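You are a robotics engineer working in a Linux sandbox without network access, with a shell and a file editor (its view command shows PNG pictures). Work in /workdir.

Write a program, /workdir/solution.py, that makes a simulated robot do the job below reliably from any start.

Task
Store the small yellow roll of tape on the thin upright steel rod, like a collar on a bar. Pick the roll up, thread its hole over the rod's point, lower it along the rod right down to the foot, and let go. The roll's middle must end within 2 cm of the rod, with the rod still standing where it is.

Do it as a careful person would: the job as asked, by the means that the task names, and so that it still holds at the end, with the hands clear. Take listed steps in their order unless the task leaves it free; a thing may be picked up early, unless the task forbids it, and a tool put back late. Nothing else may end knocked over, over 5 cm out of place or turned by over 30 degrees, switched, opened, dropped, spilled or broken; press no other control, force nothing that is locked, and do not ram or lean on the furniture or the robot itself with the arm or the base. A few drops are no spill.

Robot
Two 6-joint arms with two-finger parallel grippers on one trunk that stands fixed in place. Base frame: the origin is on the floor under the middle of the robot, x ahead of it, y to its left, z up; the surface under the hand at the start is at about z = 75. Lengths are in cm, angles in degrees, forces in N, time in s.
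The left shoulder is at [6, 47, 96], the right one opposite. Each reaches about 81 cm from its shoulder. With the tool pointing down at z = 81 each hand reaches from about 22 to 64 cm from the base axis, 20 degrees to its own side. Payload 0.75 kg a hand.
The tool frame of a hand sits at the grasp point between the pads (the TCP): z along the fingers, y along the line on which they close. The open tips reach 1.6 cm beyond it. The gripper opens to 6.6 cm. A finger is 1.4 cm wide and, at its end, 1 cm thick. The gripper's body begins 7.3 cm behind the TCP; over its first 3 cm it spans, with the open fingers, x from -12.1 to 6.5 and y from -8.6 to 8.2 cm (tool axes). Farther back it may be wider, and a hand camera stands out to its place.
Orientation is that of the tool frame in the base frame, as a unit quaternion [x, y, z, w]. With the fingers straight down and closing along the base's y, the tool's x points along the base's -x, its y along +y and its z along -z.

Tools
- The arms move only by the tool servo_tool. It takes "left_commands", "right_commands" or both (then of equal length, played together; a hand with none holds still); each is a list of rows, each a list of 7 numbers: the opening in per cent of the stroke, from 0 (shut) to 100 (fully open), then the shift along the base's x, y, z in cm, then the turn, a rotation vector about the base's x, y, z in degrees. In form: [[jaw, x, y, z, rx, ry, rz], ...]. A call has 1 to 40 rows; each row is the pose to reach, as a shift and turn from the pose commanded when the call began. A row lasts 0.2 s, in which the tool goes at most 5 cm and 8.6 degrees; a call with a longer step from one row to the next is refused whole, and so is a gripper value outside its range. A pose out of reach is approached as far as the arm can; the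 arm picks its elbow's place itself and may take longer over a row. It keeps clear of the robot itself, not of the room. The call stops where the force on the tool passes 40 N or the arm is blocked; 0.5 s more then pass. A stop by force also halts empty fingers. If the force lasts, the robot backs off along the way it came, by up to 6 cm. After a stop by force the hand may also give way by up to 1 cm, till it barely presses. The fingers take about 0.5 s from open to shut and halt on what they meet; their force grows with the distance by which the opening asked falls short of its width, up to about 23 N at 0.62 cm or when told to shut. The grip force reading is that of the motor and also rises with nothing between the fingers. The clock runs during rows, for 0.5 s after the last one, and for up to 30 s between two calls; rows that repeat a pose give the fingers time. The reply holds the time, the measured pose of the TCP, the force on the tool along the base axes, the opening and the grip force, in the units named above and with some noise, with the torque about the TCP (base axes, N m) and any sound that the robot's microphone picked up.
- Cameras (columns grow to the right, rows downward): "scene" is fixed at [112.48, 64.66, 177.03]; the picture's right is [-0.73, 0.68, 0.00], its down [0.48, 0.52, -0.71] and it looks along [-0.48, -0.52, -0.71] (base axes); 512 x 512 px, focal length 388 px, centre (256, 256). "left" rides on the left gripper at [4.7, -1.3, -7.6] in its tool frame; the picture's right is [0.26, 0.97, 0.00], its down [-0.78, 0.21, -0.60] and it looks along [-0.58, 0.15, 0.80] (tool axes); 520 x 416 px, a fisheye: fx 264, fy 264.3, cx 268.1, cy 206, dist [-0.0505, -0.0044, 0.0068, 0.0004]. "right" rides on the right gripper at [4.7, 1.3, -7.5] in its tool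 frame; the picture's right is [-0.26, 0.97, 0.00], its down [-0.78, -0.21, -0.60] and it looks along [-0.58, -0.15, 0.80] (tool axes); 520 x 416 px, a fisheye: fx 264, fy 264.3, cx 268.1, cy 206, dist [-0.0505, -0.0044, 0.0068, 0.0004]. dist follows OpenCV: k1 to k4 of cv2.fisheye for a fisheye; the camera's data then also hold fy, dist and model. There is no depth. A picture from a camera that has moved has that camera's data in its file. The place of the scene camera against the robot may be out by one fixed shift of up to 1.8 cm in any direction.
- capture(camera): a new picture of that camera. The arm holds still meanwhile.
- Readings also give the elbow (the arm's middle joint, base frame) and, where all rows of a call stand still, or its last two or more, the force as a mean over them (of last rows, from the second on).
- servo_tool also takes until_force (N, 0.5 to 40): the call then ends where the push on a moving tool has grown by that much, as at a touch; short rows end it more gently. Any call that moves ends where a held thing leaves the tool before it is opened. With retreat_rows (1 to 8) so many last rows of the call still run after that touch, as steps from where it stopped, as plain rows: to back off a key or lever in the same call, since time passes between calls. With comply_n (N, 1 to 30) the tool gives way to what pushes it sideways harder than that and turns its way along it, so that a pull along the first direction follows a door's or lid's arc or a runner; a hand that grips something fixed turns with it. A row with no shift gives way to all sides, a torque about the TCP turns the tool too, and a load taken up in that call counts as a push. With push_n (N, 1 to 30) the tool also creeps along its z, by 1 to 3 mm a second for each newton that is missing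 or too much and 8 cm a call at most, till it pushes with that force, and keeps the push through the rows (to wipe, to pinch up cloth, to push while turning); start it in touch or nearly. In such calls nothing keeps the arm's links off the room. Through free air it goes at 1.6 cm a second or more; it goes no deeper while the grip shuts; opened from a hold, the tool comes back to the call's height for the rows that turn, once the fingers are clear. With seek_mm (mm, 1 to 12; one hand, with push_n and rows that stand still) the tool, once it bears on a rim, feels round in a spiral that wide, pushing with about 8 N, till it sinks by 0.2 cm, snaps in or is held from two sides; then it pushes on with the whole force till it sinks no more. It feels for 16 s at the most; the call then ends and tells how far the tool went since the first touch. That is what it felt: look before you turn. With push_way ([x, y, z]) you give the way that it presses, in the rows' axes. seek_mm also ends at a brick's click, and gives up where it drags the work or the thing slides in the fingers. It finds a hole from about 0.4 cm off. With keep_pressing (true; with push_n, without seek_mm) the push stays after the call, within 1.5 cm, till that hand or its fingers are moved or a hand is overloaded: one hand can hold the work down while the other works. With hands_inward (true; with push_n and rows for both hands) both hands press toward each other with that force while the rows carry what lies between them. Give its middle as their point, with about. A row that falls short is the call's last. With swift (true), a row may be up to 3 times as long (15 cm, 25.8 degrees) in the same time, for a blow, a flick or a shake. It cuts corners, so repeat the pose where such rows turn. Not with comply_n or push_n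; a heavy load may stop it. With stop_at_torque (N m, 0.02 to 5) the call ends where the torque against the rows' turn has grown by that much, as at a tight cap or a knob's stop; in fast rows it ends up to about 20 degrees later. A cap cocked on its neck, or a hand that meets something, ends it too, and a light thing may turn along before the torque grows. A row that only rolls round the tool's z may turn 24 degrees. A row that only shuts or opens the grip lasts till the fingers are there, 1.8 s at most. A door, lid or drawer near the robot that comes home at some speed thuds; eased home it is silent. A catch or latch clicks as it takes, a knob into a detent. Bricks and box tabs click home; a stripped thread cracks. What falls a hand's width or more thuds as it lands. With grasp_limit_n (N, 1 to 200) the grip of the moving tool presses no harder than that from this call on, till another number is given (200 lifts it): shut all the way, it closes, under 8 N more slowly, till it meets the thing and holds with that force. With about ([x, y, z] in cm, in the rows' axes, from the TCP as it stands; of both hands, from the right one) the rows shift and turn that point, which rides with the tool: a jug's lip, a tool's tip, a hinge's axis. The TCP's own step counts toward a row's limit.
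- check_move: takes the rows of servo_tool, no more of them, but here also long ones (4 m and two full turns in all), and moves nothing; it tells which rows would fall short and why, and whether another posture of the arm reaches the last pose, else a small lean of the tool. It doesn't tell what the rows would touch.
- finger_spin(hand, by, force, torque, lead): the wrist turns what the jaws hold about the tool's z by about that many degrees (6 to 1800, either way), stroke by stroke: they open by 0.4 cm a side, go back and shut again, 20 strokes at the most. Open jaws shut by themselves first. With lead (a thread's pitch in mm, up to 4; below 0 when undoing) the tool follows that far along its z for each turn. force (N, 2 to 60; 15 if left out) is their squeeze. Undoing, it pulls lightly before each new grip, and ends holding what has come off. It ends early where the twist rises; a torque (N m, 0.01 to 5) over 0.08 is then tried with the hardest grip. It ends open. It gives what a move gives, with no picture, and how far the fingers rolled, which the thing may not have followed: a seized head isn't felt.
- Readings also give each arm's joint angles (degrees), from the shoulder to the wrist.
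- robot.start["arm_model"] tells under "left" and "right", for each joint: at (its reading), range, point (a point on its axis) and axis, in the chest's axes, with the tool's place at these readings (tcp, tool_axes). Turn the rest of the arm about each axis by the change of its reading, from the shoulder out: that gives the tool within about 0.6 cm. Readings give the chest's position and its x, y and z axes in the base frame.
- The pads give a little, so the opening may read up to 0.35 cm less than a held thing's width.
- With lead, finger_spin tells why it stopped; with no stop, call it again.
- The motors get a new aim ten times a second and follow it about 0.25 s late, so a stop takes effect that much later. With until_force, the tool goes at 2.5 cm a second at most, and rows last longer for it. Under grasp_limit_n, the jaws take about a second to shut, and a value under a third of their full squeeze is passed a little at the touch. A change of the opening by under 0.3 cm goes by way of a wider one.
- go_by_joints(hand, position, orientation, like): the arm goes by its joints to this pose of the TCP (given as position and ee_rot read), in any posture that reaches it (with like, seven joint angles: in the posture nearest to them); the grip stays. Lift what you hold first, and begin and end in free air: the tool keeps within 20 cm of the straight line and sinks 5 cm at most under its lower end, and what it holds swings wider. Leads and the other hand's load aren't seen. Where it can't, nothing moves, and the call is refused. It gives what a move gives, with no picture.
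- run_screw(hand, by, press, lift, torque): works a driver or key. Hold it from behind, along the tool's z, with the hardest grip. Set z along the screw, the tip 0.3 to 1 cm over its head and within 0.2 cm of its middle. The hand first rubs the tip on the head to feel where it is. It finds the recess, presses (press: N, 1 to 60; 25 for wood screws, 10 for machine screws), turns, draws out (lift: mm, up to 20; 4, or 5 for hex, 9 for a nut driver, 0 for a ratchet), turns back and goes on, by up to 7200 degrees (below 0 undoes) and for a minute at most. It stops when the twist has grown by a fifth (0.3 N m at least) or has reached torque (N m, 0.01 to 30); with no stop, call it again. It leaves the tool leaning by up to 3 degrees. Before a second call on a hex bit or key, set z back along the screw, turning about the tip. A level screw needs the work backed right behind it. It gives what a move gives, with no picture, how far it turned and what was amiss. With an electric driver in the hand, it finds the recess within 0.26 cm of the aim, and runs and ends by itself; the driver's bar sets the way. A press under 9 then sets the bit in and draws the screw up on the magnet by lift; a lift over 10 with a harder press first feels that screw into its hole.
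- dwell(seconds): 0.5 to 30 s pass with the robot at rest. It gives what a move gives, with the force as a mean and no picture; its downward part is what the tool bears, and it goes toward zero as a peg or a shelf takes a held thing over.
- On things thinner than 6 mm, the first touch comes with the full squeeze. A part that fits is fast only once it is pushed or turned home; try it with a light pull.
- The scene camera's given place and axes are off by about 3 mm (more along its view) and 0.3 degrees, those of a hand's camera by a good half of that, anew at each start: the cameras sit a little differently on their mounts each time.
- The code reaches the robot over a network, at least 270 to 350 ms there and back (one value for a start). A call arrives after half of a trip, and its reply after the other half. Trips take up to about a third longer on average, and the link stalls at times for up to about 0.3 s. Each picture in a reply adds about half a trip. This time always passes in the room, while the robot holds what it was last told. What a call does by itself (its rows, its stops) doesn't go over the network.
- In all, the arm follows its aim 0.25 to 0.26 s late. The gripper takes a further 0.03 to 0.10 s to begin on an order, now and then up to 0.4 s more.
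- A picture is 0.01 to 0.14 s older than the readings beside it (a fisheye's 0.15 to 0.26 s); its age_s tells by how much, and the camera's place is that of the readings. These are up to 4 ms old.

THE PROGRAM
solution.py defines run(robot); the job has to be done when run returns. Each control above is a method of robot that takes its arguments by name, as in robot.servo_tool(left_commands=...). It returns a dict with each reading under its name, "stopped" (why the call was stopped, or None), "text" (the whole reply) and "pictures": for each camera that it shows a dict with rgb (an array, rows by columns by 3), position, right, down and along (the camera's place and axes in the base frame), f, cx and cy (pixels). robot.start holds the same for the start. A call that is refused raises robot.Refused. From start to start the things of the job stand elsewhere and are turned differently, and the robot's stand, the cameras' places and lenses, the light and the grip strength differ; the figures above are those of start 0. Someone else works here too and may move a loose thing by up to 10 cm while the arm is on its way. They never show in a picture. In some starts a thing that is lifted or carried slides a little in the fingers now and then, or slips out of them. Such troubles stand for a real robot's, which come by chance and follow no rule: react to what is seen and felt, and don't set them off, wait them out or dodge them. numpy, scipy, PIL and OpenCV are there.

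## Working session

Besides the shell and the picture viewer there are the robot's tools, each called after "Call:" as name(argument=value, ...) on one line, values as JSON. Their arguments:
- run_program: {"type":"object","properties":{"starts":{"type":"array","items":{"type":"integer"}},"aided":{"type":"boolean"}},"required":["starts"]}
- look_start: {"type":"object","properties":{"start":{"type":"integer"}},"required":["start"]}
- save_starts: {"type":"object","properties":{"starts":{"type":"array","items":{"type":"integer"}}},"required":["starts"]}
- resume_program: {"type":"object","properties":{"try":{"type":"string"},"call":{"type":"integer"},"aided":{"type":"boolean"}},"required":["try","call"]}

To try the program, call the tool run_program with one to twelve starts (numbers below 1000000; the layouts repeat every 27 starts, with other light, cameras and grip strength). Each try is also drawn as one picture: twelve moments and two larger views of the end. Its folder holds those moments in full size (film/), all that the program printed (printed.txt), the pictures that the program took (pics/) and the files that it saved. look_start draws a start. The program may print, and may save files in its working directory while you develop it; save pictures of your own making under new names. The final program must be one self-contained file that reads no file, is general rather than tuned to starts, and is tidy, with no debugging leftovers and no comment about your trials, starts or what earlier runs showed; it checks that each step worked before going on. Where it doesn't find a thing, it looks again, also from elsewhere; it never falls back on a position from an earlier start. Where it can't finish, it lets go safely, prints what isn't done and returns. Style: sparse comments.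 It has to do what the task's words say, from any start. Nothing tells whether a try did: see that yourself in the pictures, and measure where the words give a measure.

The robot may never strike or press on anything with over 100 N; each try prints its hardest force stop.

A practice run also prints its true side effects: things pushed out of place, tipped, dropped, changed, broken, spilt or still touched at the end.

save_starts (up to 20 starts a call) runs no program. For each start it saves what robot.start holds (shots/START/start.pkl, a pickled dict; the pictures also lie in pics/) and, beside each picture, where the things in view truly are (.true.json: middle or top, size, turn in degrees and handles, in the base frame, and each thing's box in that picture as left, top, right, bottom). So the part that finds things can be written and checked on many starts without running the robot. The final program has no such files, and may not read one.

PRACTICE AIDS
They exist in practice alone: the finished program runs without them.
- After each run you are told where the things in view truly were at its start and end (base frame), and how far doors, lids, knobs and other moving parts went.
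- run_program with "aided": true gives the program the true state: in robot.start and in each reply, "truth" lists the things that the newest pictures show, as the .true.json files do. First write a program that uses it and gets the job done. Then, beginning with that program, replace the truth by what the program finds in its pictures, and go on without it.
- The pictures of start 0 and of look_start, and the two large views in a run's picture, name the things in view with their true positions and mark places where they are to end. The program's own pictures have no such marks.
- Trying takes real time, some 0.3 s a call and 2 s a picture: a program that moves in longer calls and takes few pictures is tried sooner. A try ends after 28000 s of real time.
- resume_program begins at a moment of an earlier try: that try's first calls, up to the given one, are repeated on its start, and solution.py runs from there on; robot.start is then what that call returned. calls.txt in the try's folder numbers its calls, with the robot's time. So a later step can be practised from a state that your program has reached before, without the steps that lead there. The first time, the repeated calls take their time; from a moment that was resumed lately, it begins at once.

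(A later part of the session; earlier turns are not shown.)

```bash
cd /workdir && cat src/a_see.py
```

```text
"""Put the yellow roll of tape over the upright rod and lower it to the rod's foot.

The rod is taller than the fingers are long, so the roll is gripped across its
diameter with the hand leaning back: the rod then passes in front of the hand's
body. Every picture is registered to the grid of holes in the table top, which
takes out the error of the arm's readings. Lengths in cm, angles in degrees.
"""
from collections import namedtuple

import cv2
import numpy as np
from scipy import ndimage
from scipy.optimize import least_squares
from scipy.spatial.transform import Rotation

UP = np.array([0.0, 0.0, 1.0])
TABLE = 75.0
GRID_STEP, GRID_HOLE_R = 10.0, 1.4
ROLL_R, ROLL_HOLE_R, ROLL_H = 3.1, 1.65, 1.9
ROD_R, ROD_H, FOOT_R, FOOT_H = 0.3, 13.7, 2.0, 0.8
BLUE_R, BLUE_H = 5.6, 2.5


def unit(v):
    return v / (np.linalg.norm(v, axis=-1, keepdims=True) + 1e-12)


def turn(rotvec):
    return Rotation.from_rotvec(rotvec, degrees=True).as_matrix()


def angle_between(a, b):
    return np.degrees(np.arccos(np.clip(np.dot(unit(a), unit(b)), -1, 1)))


def lattice(*axes):
    return np.stack(np.meshgrid(*axes, indexing="ij"), -1).reshape(-1, len(axes))


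def span(half, step):
    n = round(half / step)
    return np.arange(-n, n + 1) * step


def at_height(xy, z):
    xy = np.asarray(xy, float)[..., :2]
    return np.concatenate([xy, np.full(xy.shape[:-1] + (1,), z)], -1)


def sample(image, uv):
    flat = np.nan_to_num(uv.reshape(-1, 2)).clip(-1e4, 1e4).astype(np.float32)
    padded = np.pad(flat, ((0, -len(flat) % 512), (0, 0))).reshape(-1, 512, 2)
    out = cv2.remap(image, padded, None, cv2.INTER_LINEAR, borderMode=cv2.BORDER_REPLICATE)
    return out.reshape((-1,) + image.shape[2:])[:len(flat)].reshape(uv.shape[:-1] + image.shape[2:])


class View:
    """A picture with its lens and pose; the columns of R are the camera's axes."""

    def __init__(self, picture):
        self.rgb = np.asarray(picture["rgb"], np.float32)[..., :3]
        self.C = np.array(picture["position"], float)
        axes = np.array([picture["right"], picture["down"], picture["along"]], float).T
        self.R = Rotation.from_matrix(axes).as_matrix()
        self.f = np.array([picture["f"], picture.get("fy", picture["f"])], float)
        self.centre = np.array([picture["cx"], picture["cy"]], float)
        self.dist = picture["dist"] if picture.get("model") == "fisheye" else None
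        lit = (self.rgb.max(2) > 6) | (self.dist is None)
        lit = ndimage.binary_erosion(ndimage.binary_fill_holes(lit), iterations=3)
        self.lit = lit.astype(np.float32)

    def stretch(self, theta):
        k, t = self.dist, theta ** 2
        return 1 + t * (k[0] + t * (k[1] + t * (k[2] + t * k[3])))

    def project(self, points):
        p = (points - self.C) @ self.R
        if self.dist is None:
            return self.centre + self.f * p[..., :2] / np.maximum(p[..., 2:], 1e-3)
        r = np.hypot(p[..., 0], p[..., 1]) + 1e-9
        theta = np.minimum(np.arctan2(r, p[..., 2]), 1.6)
        return self.centre + self.f * p[..., :2] * (theta * self.stretch(theta) / r)[..., None]

    def rays(self, uv):
        xy = (np.asarray(uv, float) - self.centre) / self.f
        r = np.linalg.norm(xy, axis=-1, keepdims=True) + 1e-9
        theta = np.arctan(r) if self.dist is None else r
        for _ in range(0 if self.dist is None else 6):
            theta = r / self.stretch(theta)
        return np.concatenate([xy / r * np.sin(theta), np.cos(theta)], -1) @ self.R.T

    def meet(self, rays, z):
        return self.C + rays * ((z - self.C[2]) / np.minimum(rays[..., 2:], -1e-3))

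    def shows(self, uv):
        return sample(self.lit, uv) > 0.99

    def from_above(self, z, step):
        """The plane at height z as a map: its points, their colours, and which are in view."""
        xs, ys = np.arange(10, 105, step), np.arange(-68, 68, step)
        points = at_height(lattice(xs, ys), z).reshape(len(xs), len(ys), 3)
        uv = self.project(points)
        return points, sample(self.rgb, uv), self.shows(uv)


# ---------------------------------------------------------------- the table's grid of holes

def ring_response(image, radius):
    """How well the edges round each pixel follow a circle of this radius, from -1 to 1."""
    image = cv2.GaussianBlur(image, (0, 0), 0.7)
    g0, g1 = cv2.Sobel(image, cv2.CV_32F, 0, 1), cv2.Sobel(image, cv2.CV_32F, 1, 0)
    j00, j11, j01 = (g0 * g0).sum(2), (g1 * g1).sum(2), (g0 * g1).sum(2)
    weight = 1 / (j00 + j11 + 40 ** 2)
    k = int(radius + 4)
    a0, a1 = np.mgrid[-k:k + 1, -k:k + 1]
    ring = np.exp(-(np.hypot(a0, a1) - radius) ** 2 / 1.3)
    ring, twice = ring / ring.sum(), 2 * np.arctan2(a1, a0)
    return (cv2.filter2D((j00 - j11) * weight, -1, ring * np.cos(twice))
            + cv2.filter2D(2 * j01 * weight, -1, ring * np.sin(twice)))


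def find_holes(view, step=0.2):
    points, image, seen = view.from_above(TABLE, step)
    score = ring_response(image, GRID_HOLE_R / step)
    peaks = (score == ndimage.maximum_filter(score, 25)) & (score > 0.33) & seen
    i, j = np.nonzero(peaks[1:-1, 1:-1])
    i, j = i + 1, j + 1
    holes = points[i, j]
    for axis, (di, dj) in enumerate(((1, 0), (0, 1))):
        before, after = score[i - di, j - dj], score[i + di, j + dj]
        holes[:, axis] += step * (before - after) / (2 * (before + after - 2 * score[i, j]) - 1e-9)
    return holes


class Grid:
    """The holes of the table top, used as a map to correct camera poses."""

    def __init__(self, holes):
        middle = np.median(holes[:, :2], 0)
        best = -1
        for angle, scale in lattice(span(45, 0.25), 1 + span(0.04, 0.005)):
            axes = turn(angle * UP)[:2, :2]
            waves = np.exp(2j * np.pi * scale * (holes[:, :2] - middle) @ axes / GRID_STEP).sum(0)
            if np.abs(waves).sum() > best:
                best, self.axes = np.abs(waves).sum(), axes
                self.origin = middle + axes @ np.angle(waves) * GRID_STEP / (2 * np.pi)

    def cells(self, points):
        return (points[..., :2] - self.origin) @ self.axes / GRID_STEP

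    def nearest(self, points):
        return at_height(self.origin + np.round(self.cells(points)) @ self.axes.T * GRID_STEP, TABLE)

    def register(self, view, doubt_deg, doubt_cm):
        """Corrects the view's pose; leaves it and returns False if the holes don't confirm one."""
        R0, C0 = view.R, view.C
        matched = 0
        for round_ in range(2 if doubt_deg < 5 else 3):
            holes = find_holes(view)
            if len(holes) < 8:
                matched = 0
                break
            rays = unit(holes - view.C)
            if round_ == 0:
                rays = self.align(view, rays, doubt_deg)
            for tolerance in (0.8, 0.35, 0.15):
                rays, errors = self.refine(view, rays, tolerance, C0, doubt_cm)
            matched = (errors < 0.4).sum()
        tilt = np.degrees(Rotation.from_matrix(view.R @ R0.T).magnitude())
        good = (matched >= max(9, 0.35 * len(holes)) and tilt < 1.6 * doubt_deg
                and np.linalg.norm(view.C - C0) < 2 * doubt_cm)
        if not good:
            view.R, view.C = R0, C0
        return bool(good)

    def align(self, view, rays, doubt_deg):
        steps = np.linspace(-doubt_deg, doubt_deg, 15)
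        turns = turn(lattice(steps, steps, steps))
        cells = self.cells(view.meet(np.einsum("nij,mj->nmi", turns, rays), TABLE))
        waves = (np.exp(2j * np.pi * cells) * np.abs(rays[:, 2:])).sum(1)
        best = np.abs(waves).sum(1).argmax()
        view.R = turns[best] @ view.R
        view.C = view.C - at_height(self.axes @ np.angle(waves[best]) * GRID_STEP / (2 * np.pi), 0)
        return rays @ turns[best].T

    def refine(self, view, rays, tolerance, C0, doubt_cm):
        targets = self.nearest(view.meet(rays, TABLE))

        def residuals(x):
            off = np.degrees(rays @ turn(x[:3]).T - unit(targets - view.C - x[3:]))
            return np.r_[off.ravel(), 0.05 * (view.C + x[3:] - C0) / doubt_cm]

        fit = least_squares(residuals, np.zeros(6), loss="cauchy", f_scale=tolerance, max_nfev=25)
        view.R, view.C = turn(fit.x[:3]) @ view.R, view.C + fit.x[3:]
        return rays @ turn(fit.x[:3]).T, np.linalg.norm(fit.fun[:-3].reshape(-1, 3), axis=1)


# ---------------------------------------------------------------- the rod and the blue roll

def rod_score(view, places, levels=12):
    """Evidence for a dark upright line of the rod's size at each place, up to 1."""
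    grey = np.log(cv2.GaussianBlur(view.rgb.mean(2), (0, 0), 0.5) + 8)
    heights = np.r_[np.linspace(FOOT_H + 0.9, ROD_H - 0.7, levels), -1.5, ROD_H + 0.7, ROD_H + 1.7]
    weights = np.r_[np.full(levels, 1 / levels), -0.06, -0.06, -0.06]
    base = at_height(places, TABLE)
    side = unit(np.cross(UP, base - view.C))
    total = np.zeros(len(places))
    for height, weight in zip(heights, weights):
        middle = view.project(base + height * UP)
        across = view.project(base + height * UP + ROD_R * side) - middle
        radius = np.linalg.norm(across, axis=1, keepdims=True) + 1e-9
        inner, outer = across * np.maximum(1 - 1.5 / radius, 0), across * (1 + 1.5 / radius)
        contrast = np.minimum(*[sample(grey, middle + s * outer) - sample(grey, middle + s * inner)
                                for s in (-1, 1)])
        total += weight * np.tanh(contrast / 0.15).clip(-0.3 if weight > 0 else 0) * view.shows(middle)
    return total


def locate_rod(views, near, reach, step):
    """The place within reach of near that best explains the views, and its score in each."""
    places = near[:2] + lattice(span(reach, step), span(reach, step))
    best = places[sum(rod_score(v, places) for v in views).argmax()]
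    places = best + lattice(span(3 * step, step / 5), span(3 * step, step / 5))
    total = sum(rod_score(v, places, 30) for v in views)
    place = np.average(places, 0, np.exp((total - total.max()) / 0.03))
    return place, np.array([rod_score(v, place[None], 30)[0] for v in views])


def find_blue_roll(view, step=0.4):
    points, image, seen = view.from_above(TABLE + BLUE_H, step)
    blue = (image[..., 2] - image[..., :2].mean(2)) / (image[..., 2] + 25) * seen
    r = np.hypot(*np.mgrid[-20:21, -20:21]) * step
    ring, core, around = (r > 4.3) & (r < 5.3), (r > 2.8) & (r < 3.8), (r > 6.2) & (r < 8)
    mean = [cv2.filter2D(blue, -1, m / m.sum()) for m in (ring, core, around)]
    score = np.minimum(mean[0] - mean[1], 2 * (mean[0] - mean[2]))
    best = np.unravel_index(score.argmax(), score.shape)
    return points[best][:2], score[best]


# ---------------------------------------------------------------- the yellow roll

Roll = namedtuple("Roll", "centre axis quality")


def yellow_patch(view):
    """Pixel at the middle of the yellow patch whose size best suits the roll on the table."""
    r, g, b = np.moveaxis(cv2.GaussianBlur(view.rgb, (0, 0), 0.6), 2, 0)
    low = np.minimum(r, g)
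    strong = (low - b > 0.36 * low) & (low - b > 28) & (g > 0.72 * r)
    pale = (low > 200) & (low - b > 18)
    labels, count = ndimage.label(cv2.dilate((strong | pale).astype(np.uint8), np.ones((3, 3), np.uint8)))
    best, best_score = None, 0.15
    for k in np.nonzero(np.bincount(labels[strong], minlength=count + 1) > 25)[0]:
        pixels = np.argwhere((labels == k) & (strong | pale))[:, ::-1].astype(np.float32)
        hull = cv2.moments(cv2.convexHull(pixels))
        if hull["m00"] < 20:
            continue
        middle = np.array([hull["m10"], hull["m01"]]) / hull["m00"]
        ray = view.rays(middle)
        place = view.meet(ray, TABLE + ROLL_H / 2)
        area = np.pi * ROLL_R ** 2 * -ray[2] + 2 * ROLL_R * ROLL_H * np.hypot(ray[0], ray[1])
        ratio = len(pixels) / max(area * (view.f[0] / np.linalg.norm(place - view.C)) ** 2, 1e-6)
        score = min(ratio, 1 / ratio ** 2)
        if 10 < place[0] < 105 and abs(place[1]) < 68 and score > best_score:
            best, best_score = middle, score
    return best


class RollFitter:
    """Fits the edges of a roll to one picture."""

    WALL, RIM, FACE = 0, 1, 2
    KIND = np.repeat([WALL, WALL, RIM, FACE, FACE], [24, 8, 24, 20, 20])

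    def __init__(self, view):
        self.view = view
        r, g, b = np.moveaxis(cv2.GaussianBlur(view.rgb, (0, 0), 0.7), 2, 0)
        self.features = np.dstack([(np.minimum(r, g) - b) / 30, g / 60, (r + g - 1.2 * b) / 80])

    def outline(self, centres, axes):
        """Pixels on the roll's edges, unit steps across them toward the dimmer side, and visibility."""
        eye = self.view.C - centres
        axes = axes * np.where((eye * axes).sum(1, keepdims=True) < 0, -1, 1)
        above = (eye * axes).sum(1, keepdims=True)
        level = eye - above * axes
        e1 = unit(level)
        e2 = np.cross(axes, e1)
        half = np.arccos(np.minimum(ROLL_R / (np.linalg.norm(level, axis=1, keepdims=True) + 1e-9), 1))
        near, sides = half * np.linspace(-0.95, 0.95, 24), half * np.repeat([-1, 1], 4)
        far = np.pi + (np.pi - half) * np.linspace(-0.95, 0.95, 20)
        hole = 0 * half + np.linspace(0, 2 * np.pi, 20, endpoint=False)
        t = np.hstack([near, sides, near, far, hole])[..., None]
        radius = np.repeat([ROLL_R, ROLL_HOLE_R], [76, 20])[:, None]
        height = ROLL_H * np.r_[np.full(24, -0.5), np.tile([-0.3, -0.1, 0.1, 0.3], 2), np.full(64, 0.5)]
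        e1, e2, axes = e1[:, None], e2[:, None], axes[:, None]
        points = centres[:, None] + radius * (np.cos(t) * e1 + np.sin(t) * e2) + height[:, None] * axes
        along = np.cos(t) * e2 - np.sin(t) * e1
        along[:, 24:28], along[:, 28:32], along[:, 76:] = -axes, axes, -along[:, 76:]
        uv = self.view.project(points)
        tangent = unit(self.view.project(points + 0.01 * along) - uv)
        visible = self.view.shows(uv) & ((self.KIND != self.FACE) | (above > ROLL_H / 2 + 0.4))
        return uv, np.stack([-tangent[..., 1], tangent[..., 0]], -1), visible

    def contrast(self, uv, normal, width):
        step = sample(self.features, uv - width * normal) - sample(self.features, uv + width * normal)
        return step[..., np.arange(len(self.KIND)), self.KIND]

    def best_of(self, centres, axes, width):
        uv, normal, visible = self.outline(centres, np.broadcast_to(axes, centres.shape))
        return (np.tanh(self.contrast(uv, normal, width)).clip(0) * visible).sum(1).argmax()

    def refine(self, pose_of, x):
        """pose_of(x) gives a centre and an axis; x is tuned to the edges found near its outline."""
        def outline(x):
            return [a[0] for a in self.outline(*[p[None] for p in pose_of(x)])]

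        for reach in (5, 3, 2, 2):
            uv, normal, visible = outline(x)
            shifts = span(reach, 0.2)
            profile = self.contrast(uv + shifts[:, None, None] * normal, normal, 1.2)
            peak = profile.argmax(0)
            found = visible & (profile.max(0) > 0.25) & (peak > 0) & (peak < len(shifts) - 1)
            if found.sum() < 15:
                return Roll(*pose_of(x), 0.0)
            edges = uv + shifts[peak, None] * normal
            fit = least_squares(lambda y: ((outline(y)[0] - edges) * normal).sum(1)[found], x,
                                loss="cauchy", f_scale=0.8, max_nfev=15)
            x = fit.x
        return Roll(*pose_of(x), (np.abs(fit.fun) < 1.5).sum() / max(visible.sum(), 70))

    def lying(self, near, reach=1.5):
        """The roll lying flat close to the point near."""
        centres = near + at_height(lattice(span(reach, 0.1), span(reach, 0.1)), 0)
        return self.refine(lambda x: (x, UP), centres[self.best_of(centres, UP, 2.5)])

    def free(self, roll):
        """The fit with the roll's tilt left free as well."""
        return self.refine(lambda x: (x[:3], unit(roll.axis + np.cross(x[3:], [0, 0, 1]))),
                           np.r_[roll.centre, 0, 0, 0])

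    def held(self, tcp, R, centre, lean):
        """The roll between the pads, near a centre and a lean that are given in the tool's axes."""
        def pose_of(x):
            axis = np.stack([-np.sin(np.radians(x[..., 3])), 0 * x[..., 3], -np.cos(np.radians(x[..., 3]))], -1)
            return tcp + x[..., :3] @ R.T, axis @ R.T

        tries = np.r_[centre, lean] + lattice(span(1.2, 0.15), [0], span(1.2, 0.15), span(20, 4))
        return self.refine(pose_of, tries[self.best_of(*pose_of(tries), 3)])
```

```bash
cd /workdir && ls runs; head -40 runs/004_start18/debug.txt; echo; cat runs/004_start18/calls.txt | head -60
```

```text
003_start18
004_start18
004_start9
  look left reg=True twist=[-0.08  0.09 -1.89] shift=[-1.03 -1.05  0.57] fix=[-0.4  -0.12  0.2 ] tcp=[ 33.2   32.91 102.29]
  look right reg=True twist=[-1.15  0.09 -0.72] shift=[-1.45 -0.71  0.05] fix=[-0.25  0.13 -0.37] tcp=[27.23 -4.77 91.96]
  move left t=5.4 cmd=[ 27.79  40.17 103.43] sw=0 lean=35.1 roll=1.8 lag=[ 0.08 -0.11  0.04] w=6.58 F=[7.7, -5.3, 7.7] q=[ 17. -48.   0. 139.   0.  54.  -2.]
  move right t=7.0 cmd=[28.68 -4.06 98.  ] sw=-62 lean=0.6 roll=0.0 lag=[ 0.12  0.05 -1.43] w=6.59 F=[0.1, -0.1, -8.6] q=[62. 28.  0. 68. -0. 85. 62.]
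  move right t=10.1 cmd=[ 28.21 -40.17 103.95] sw=0 lean=35.1 roll=-0.9 lag=[0.2  0.34 0.88] w=6.59 F=[6.2, 4.9, 7.8] q=[ 16. -47.   0. 136.   2.  56.  -3.]
  look left reg=True twist=[-0.11 -0.11 -1.79] shift=[ 0.08 -0.04  0.49] fix=[-0.4  -0.12  0.2 ] tcp=[ 27.83  40.03 103.85]
  look right reg=True twist=[-0.51 -1.32 -0.51] shift=[-0.05  0.14  0.12] fix=[-0.13  0.08 -0.4 ] tcp=[ 28.33 -39.68 105.  ]
survey rod [52.85 18.47] [0.99 0.53 0.91] roll [42.1  14.48 75.95] blue [51.2 -8. ]
plans [(0, np.float64(4.5), 2.2), (0, np.float64(5.2), np.float64(2.01)), (0, np.float64(13.7), 2.2), (0, -inf, -inf)]
  move left t=18.0 cmd=[36.39 19.58 97.51] sw=0 lean=34.9 roll=1.6 lag=[-0.15  0.35 -0.09] w=6.58 F=[-8.1, 9.5, -0.7] q=[ 42.  -7.   0. 122.   1.  30.  -3.]
  look left reg=True twist=[-0.02 -0.2  -1.87] shift=[0.12 0.03 0.27] fix=[-0.4  -0.12  0.2 ] tcp=[36.32 19.92 97.71]
  move left t=21.3 cmd=[36.36 19.53 84.5 ] sw=0 lean=51.8 roll=1.9 lag=[ 0.2  -0.03  6.45] w=6.58 F=[3.0, 0.2, 7.4] q=[ 42.  -1.   0. 135.  15.   2. -18.]
  look left reg=True twist=[-0.05 -0.25 -1.79] shift=[0.16 0.09 0.2 ] fix=[-0.4  -0.12  0.2 ] tcp=[36.64 19.63 91.13]
  roll Roll(centre=array([42.24, 14.41, 76.3 ]), axis=array([0., 0., 1.]), quality=np.float64(1.0))
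station 0 miss -0.09 0.10 6.01
  move left t=23.7 cmd=[38.13 17.77 73.49] sw=0 lean=51.8 roll=1.8 lag=[-1.54  1.77 17.05] w=6.58 F=[1.2, 2.4, 6.7] q=[ 42.  -0.   0. 135.  17.   1. -18.]
  look left reg=True twist=[-0.1  -0.28 -1.85] shift=[0.14 0.13 0.16] fix=[-0.4  -0.12  0.2 ] tcp=[36.64 19.66 90.65]
  roll Roll(centre=array([42.31, 14.36, 76.19]), axis=array([0., 0., 1.]), quality=np.float64(1.0))
station 1 miss -2.59 0.12 10.64
  move left t=28.8 cmd=[41.6  14.46 61.25] sw=0 lean=51.7 roll=1.8 lag=[-2.06  2.04 16.68] w=6.58 F=[-7.8, 5.7, 7.4] q=[ 42.  28.   0. 128.  -1. -19.  -1.]
  look left reg=True twist=[-0.07 -0.3  -1.79] shift=[0.18 0.04 0.07] fix=[-0.4  -0.12  0.2 ] tcp=[39.67 16.57 77.99]
  roll Roll(centre=array([42.42, 14.32, 76.03]), axis=array([0., 0., 1.]), quality=np.float64(1.0))
station 2 miss -0.59 -0.17 -0.26
  move left t=31.5 cmd=[43.19 13.26 60.67] sw=0 lean=51.7 roll=1.7 lag=[-2.08  1.95 16.76] w=6.58 F=[-9.9, 7.1, 5.7] q=[ 42.  31.   0. 124.  -1. -18.  -1.]
  look left reg=False twist=[-0.07 -0.3  -1.79] shift=[0.18 0.04 0.07] fix=[-0.4  -0.12  0.2 ] tcp=[41.25 15.27 77.49]
  roll Roll(centre=array([42.44, 14.3 , 76.05]), axis=array([0., 0., 1.]), quality=np.float64(0.9583333333333334))
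station 3 miss 0.03 -0.08 0.07
  move left t=33.6 cmd=[43.96 12.67 60.04] sw=0 lean=51.7 roll=1.7 lag=[-2.07  1.89 16.78] w=6.58 F=[-9.6, 6.9, 6.5] q=[ 42.  33.   0. 121.  -1. -18.  -1.]
  look left reg=False twist=[-0.07 -0.3  -1.79] shift=[0.18 0.04 0.07] fix=[-0.4  -0.12  0.2 ] tcp=[42.03 14.62 76.89]
  roll Roll(centre=array([42.44, 14.31, 76.05]), axis=array([0., 0., 1.]), quality=np.float64(0.9375))
station 4 miss 0.06 -0.05 0.02
  jaw 0 6.09
  move left t=38.4 cmd=[43.96 12.67 64.04] sw=0 lean=51.7 roll=1.7 lag=[-2.04  1.95 15.25] w=6.09 F=[7.9, -8.4, -13.0] q=[ 42.  28.   0. 121.  -1. -11.  -1.]
  look left reg=True twist=[-0.03 -0.32 -1.85] shift=[0.07 0.1  0.06] fix=[-0.4  -0.12  0.2 ] tcp=[41.97 14.75 79.36]
  hold [0.21 0.01 0.94] 43.9 0.96
  move left t=43.4 cmd=[43.96 12.67 98.  ] sw=0 lean=51.7 roll=1.7 lag=[-1.3   1.33 14.9 ] w=6.09 F=[-0.5, -0.1, -10.3] q=[42.  0.  0. 86.  0. 52. -2.]
  move left t=45.2 cmd=[42.83 18.59 97.94] sw=0 lean=34.7 roll=1.8 lag=[-1.51  1.64 16.03] w=6.09 F=[-7.5, 5.4, -11.2] q=[37.  0.  0. 78.  1. 75. -3.]
  look left reg=True twist=[-0.01 -0.17 -1.79] shift=[ 0.14 -0.03  0.41] fix=[-0.4  -0.12  0.2 ] tcp=[ 41.41  20.19 114.37]
  hold [0.22 0.01 0.94] 44.0 0.97
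  move left t=48.5 cmd=[47.96 27.25 97.59] sw=0 lean=34.8 roll=1.8 lag=[-1.52  1.65 16.26] w=6.09 F=[-4.0, 0.8, -3.0] q=[24.  0.  0. 78.  1. 75. -3.]

1 5.4 s servo_tool
2 7.0 s servo_tool
3 10.1 s servo_tool
4 10.4 s capture
5 10.9 s capture
6 12.0 s capture
7 18.0 s servo_tool
8 18.3 s capture
9 19.4 s capture
10 21.3 s servo_tool
11 21.6 s capture
12 23.7 s servo_tool
13 24.0 s capture
14 28.8 s servo_tool
15 29.1 s capture
16 31.5 s servo_tool
17 31.8 s capture
18 33.6 s servo_tool
19 34.0 s capture
20 36.4 s servo_tool
21 38.4 s servo_tool
22 38.7 s capture
23 43.4 s servo_tool
24 45.2 s servo_tool
25 45.6 s capture
26 48.5 s servo_tool
27 48.9 s capture
28 50.5 s capture
29 53.0 s servo_tool
30 58.0 s servo_tool
31 58.4 s capture
32 61.3 s servo_tool
33 61.7 s capture
34 64.8 s servo_tool
35 65.1 s capture
36 67.9 s servo_tool
37 68.3 s capture
38 70.5 s servo_tool
39 70.8 s capture
40 72.9 s servo_tool
41 73.2 s capture
42 76.7 s servo_tool
43 78.0 s servo_tool
44 79.2 s servo_tool
45 81.9 s servo_tool
46 84.0 s servo_tool
47 86.0 s servo_tool
48 86.3 s capture
49 90.5 s servo_tool
50 93.1 s servo_tool
51 94.4 s servo_tool
```

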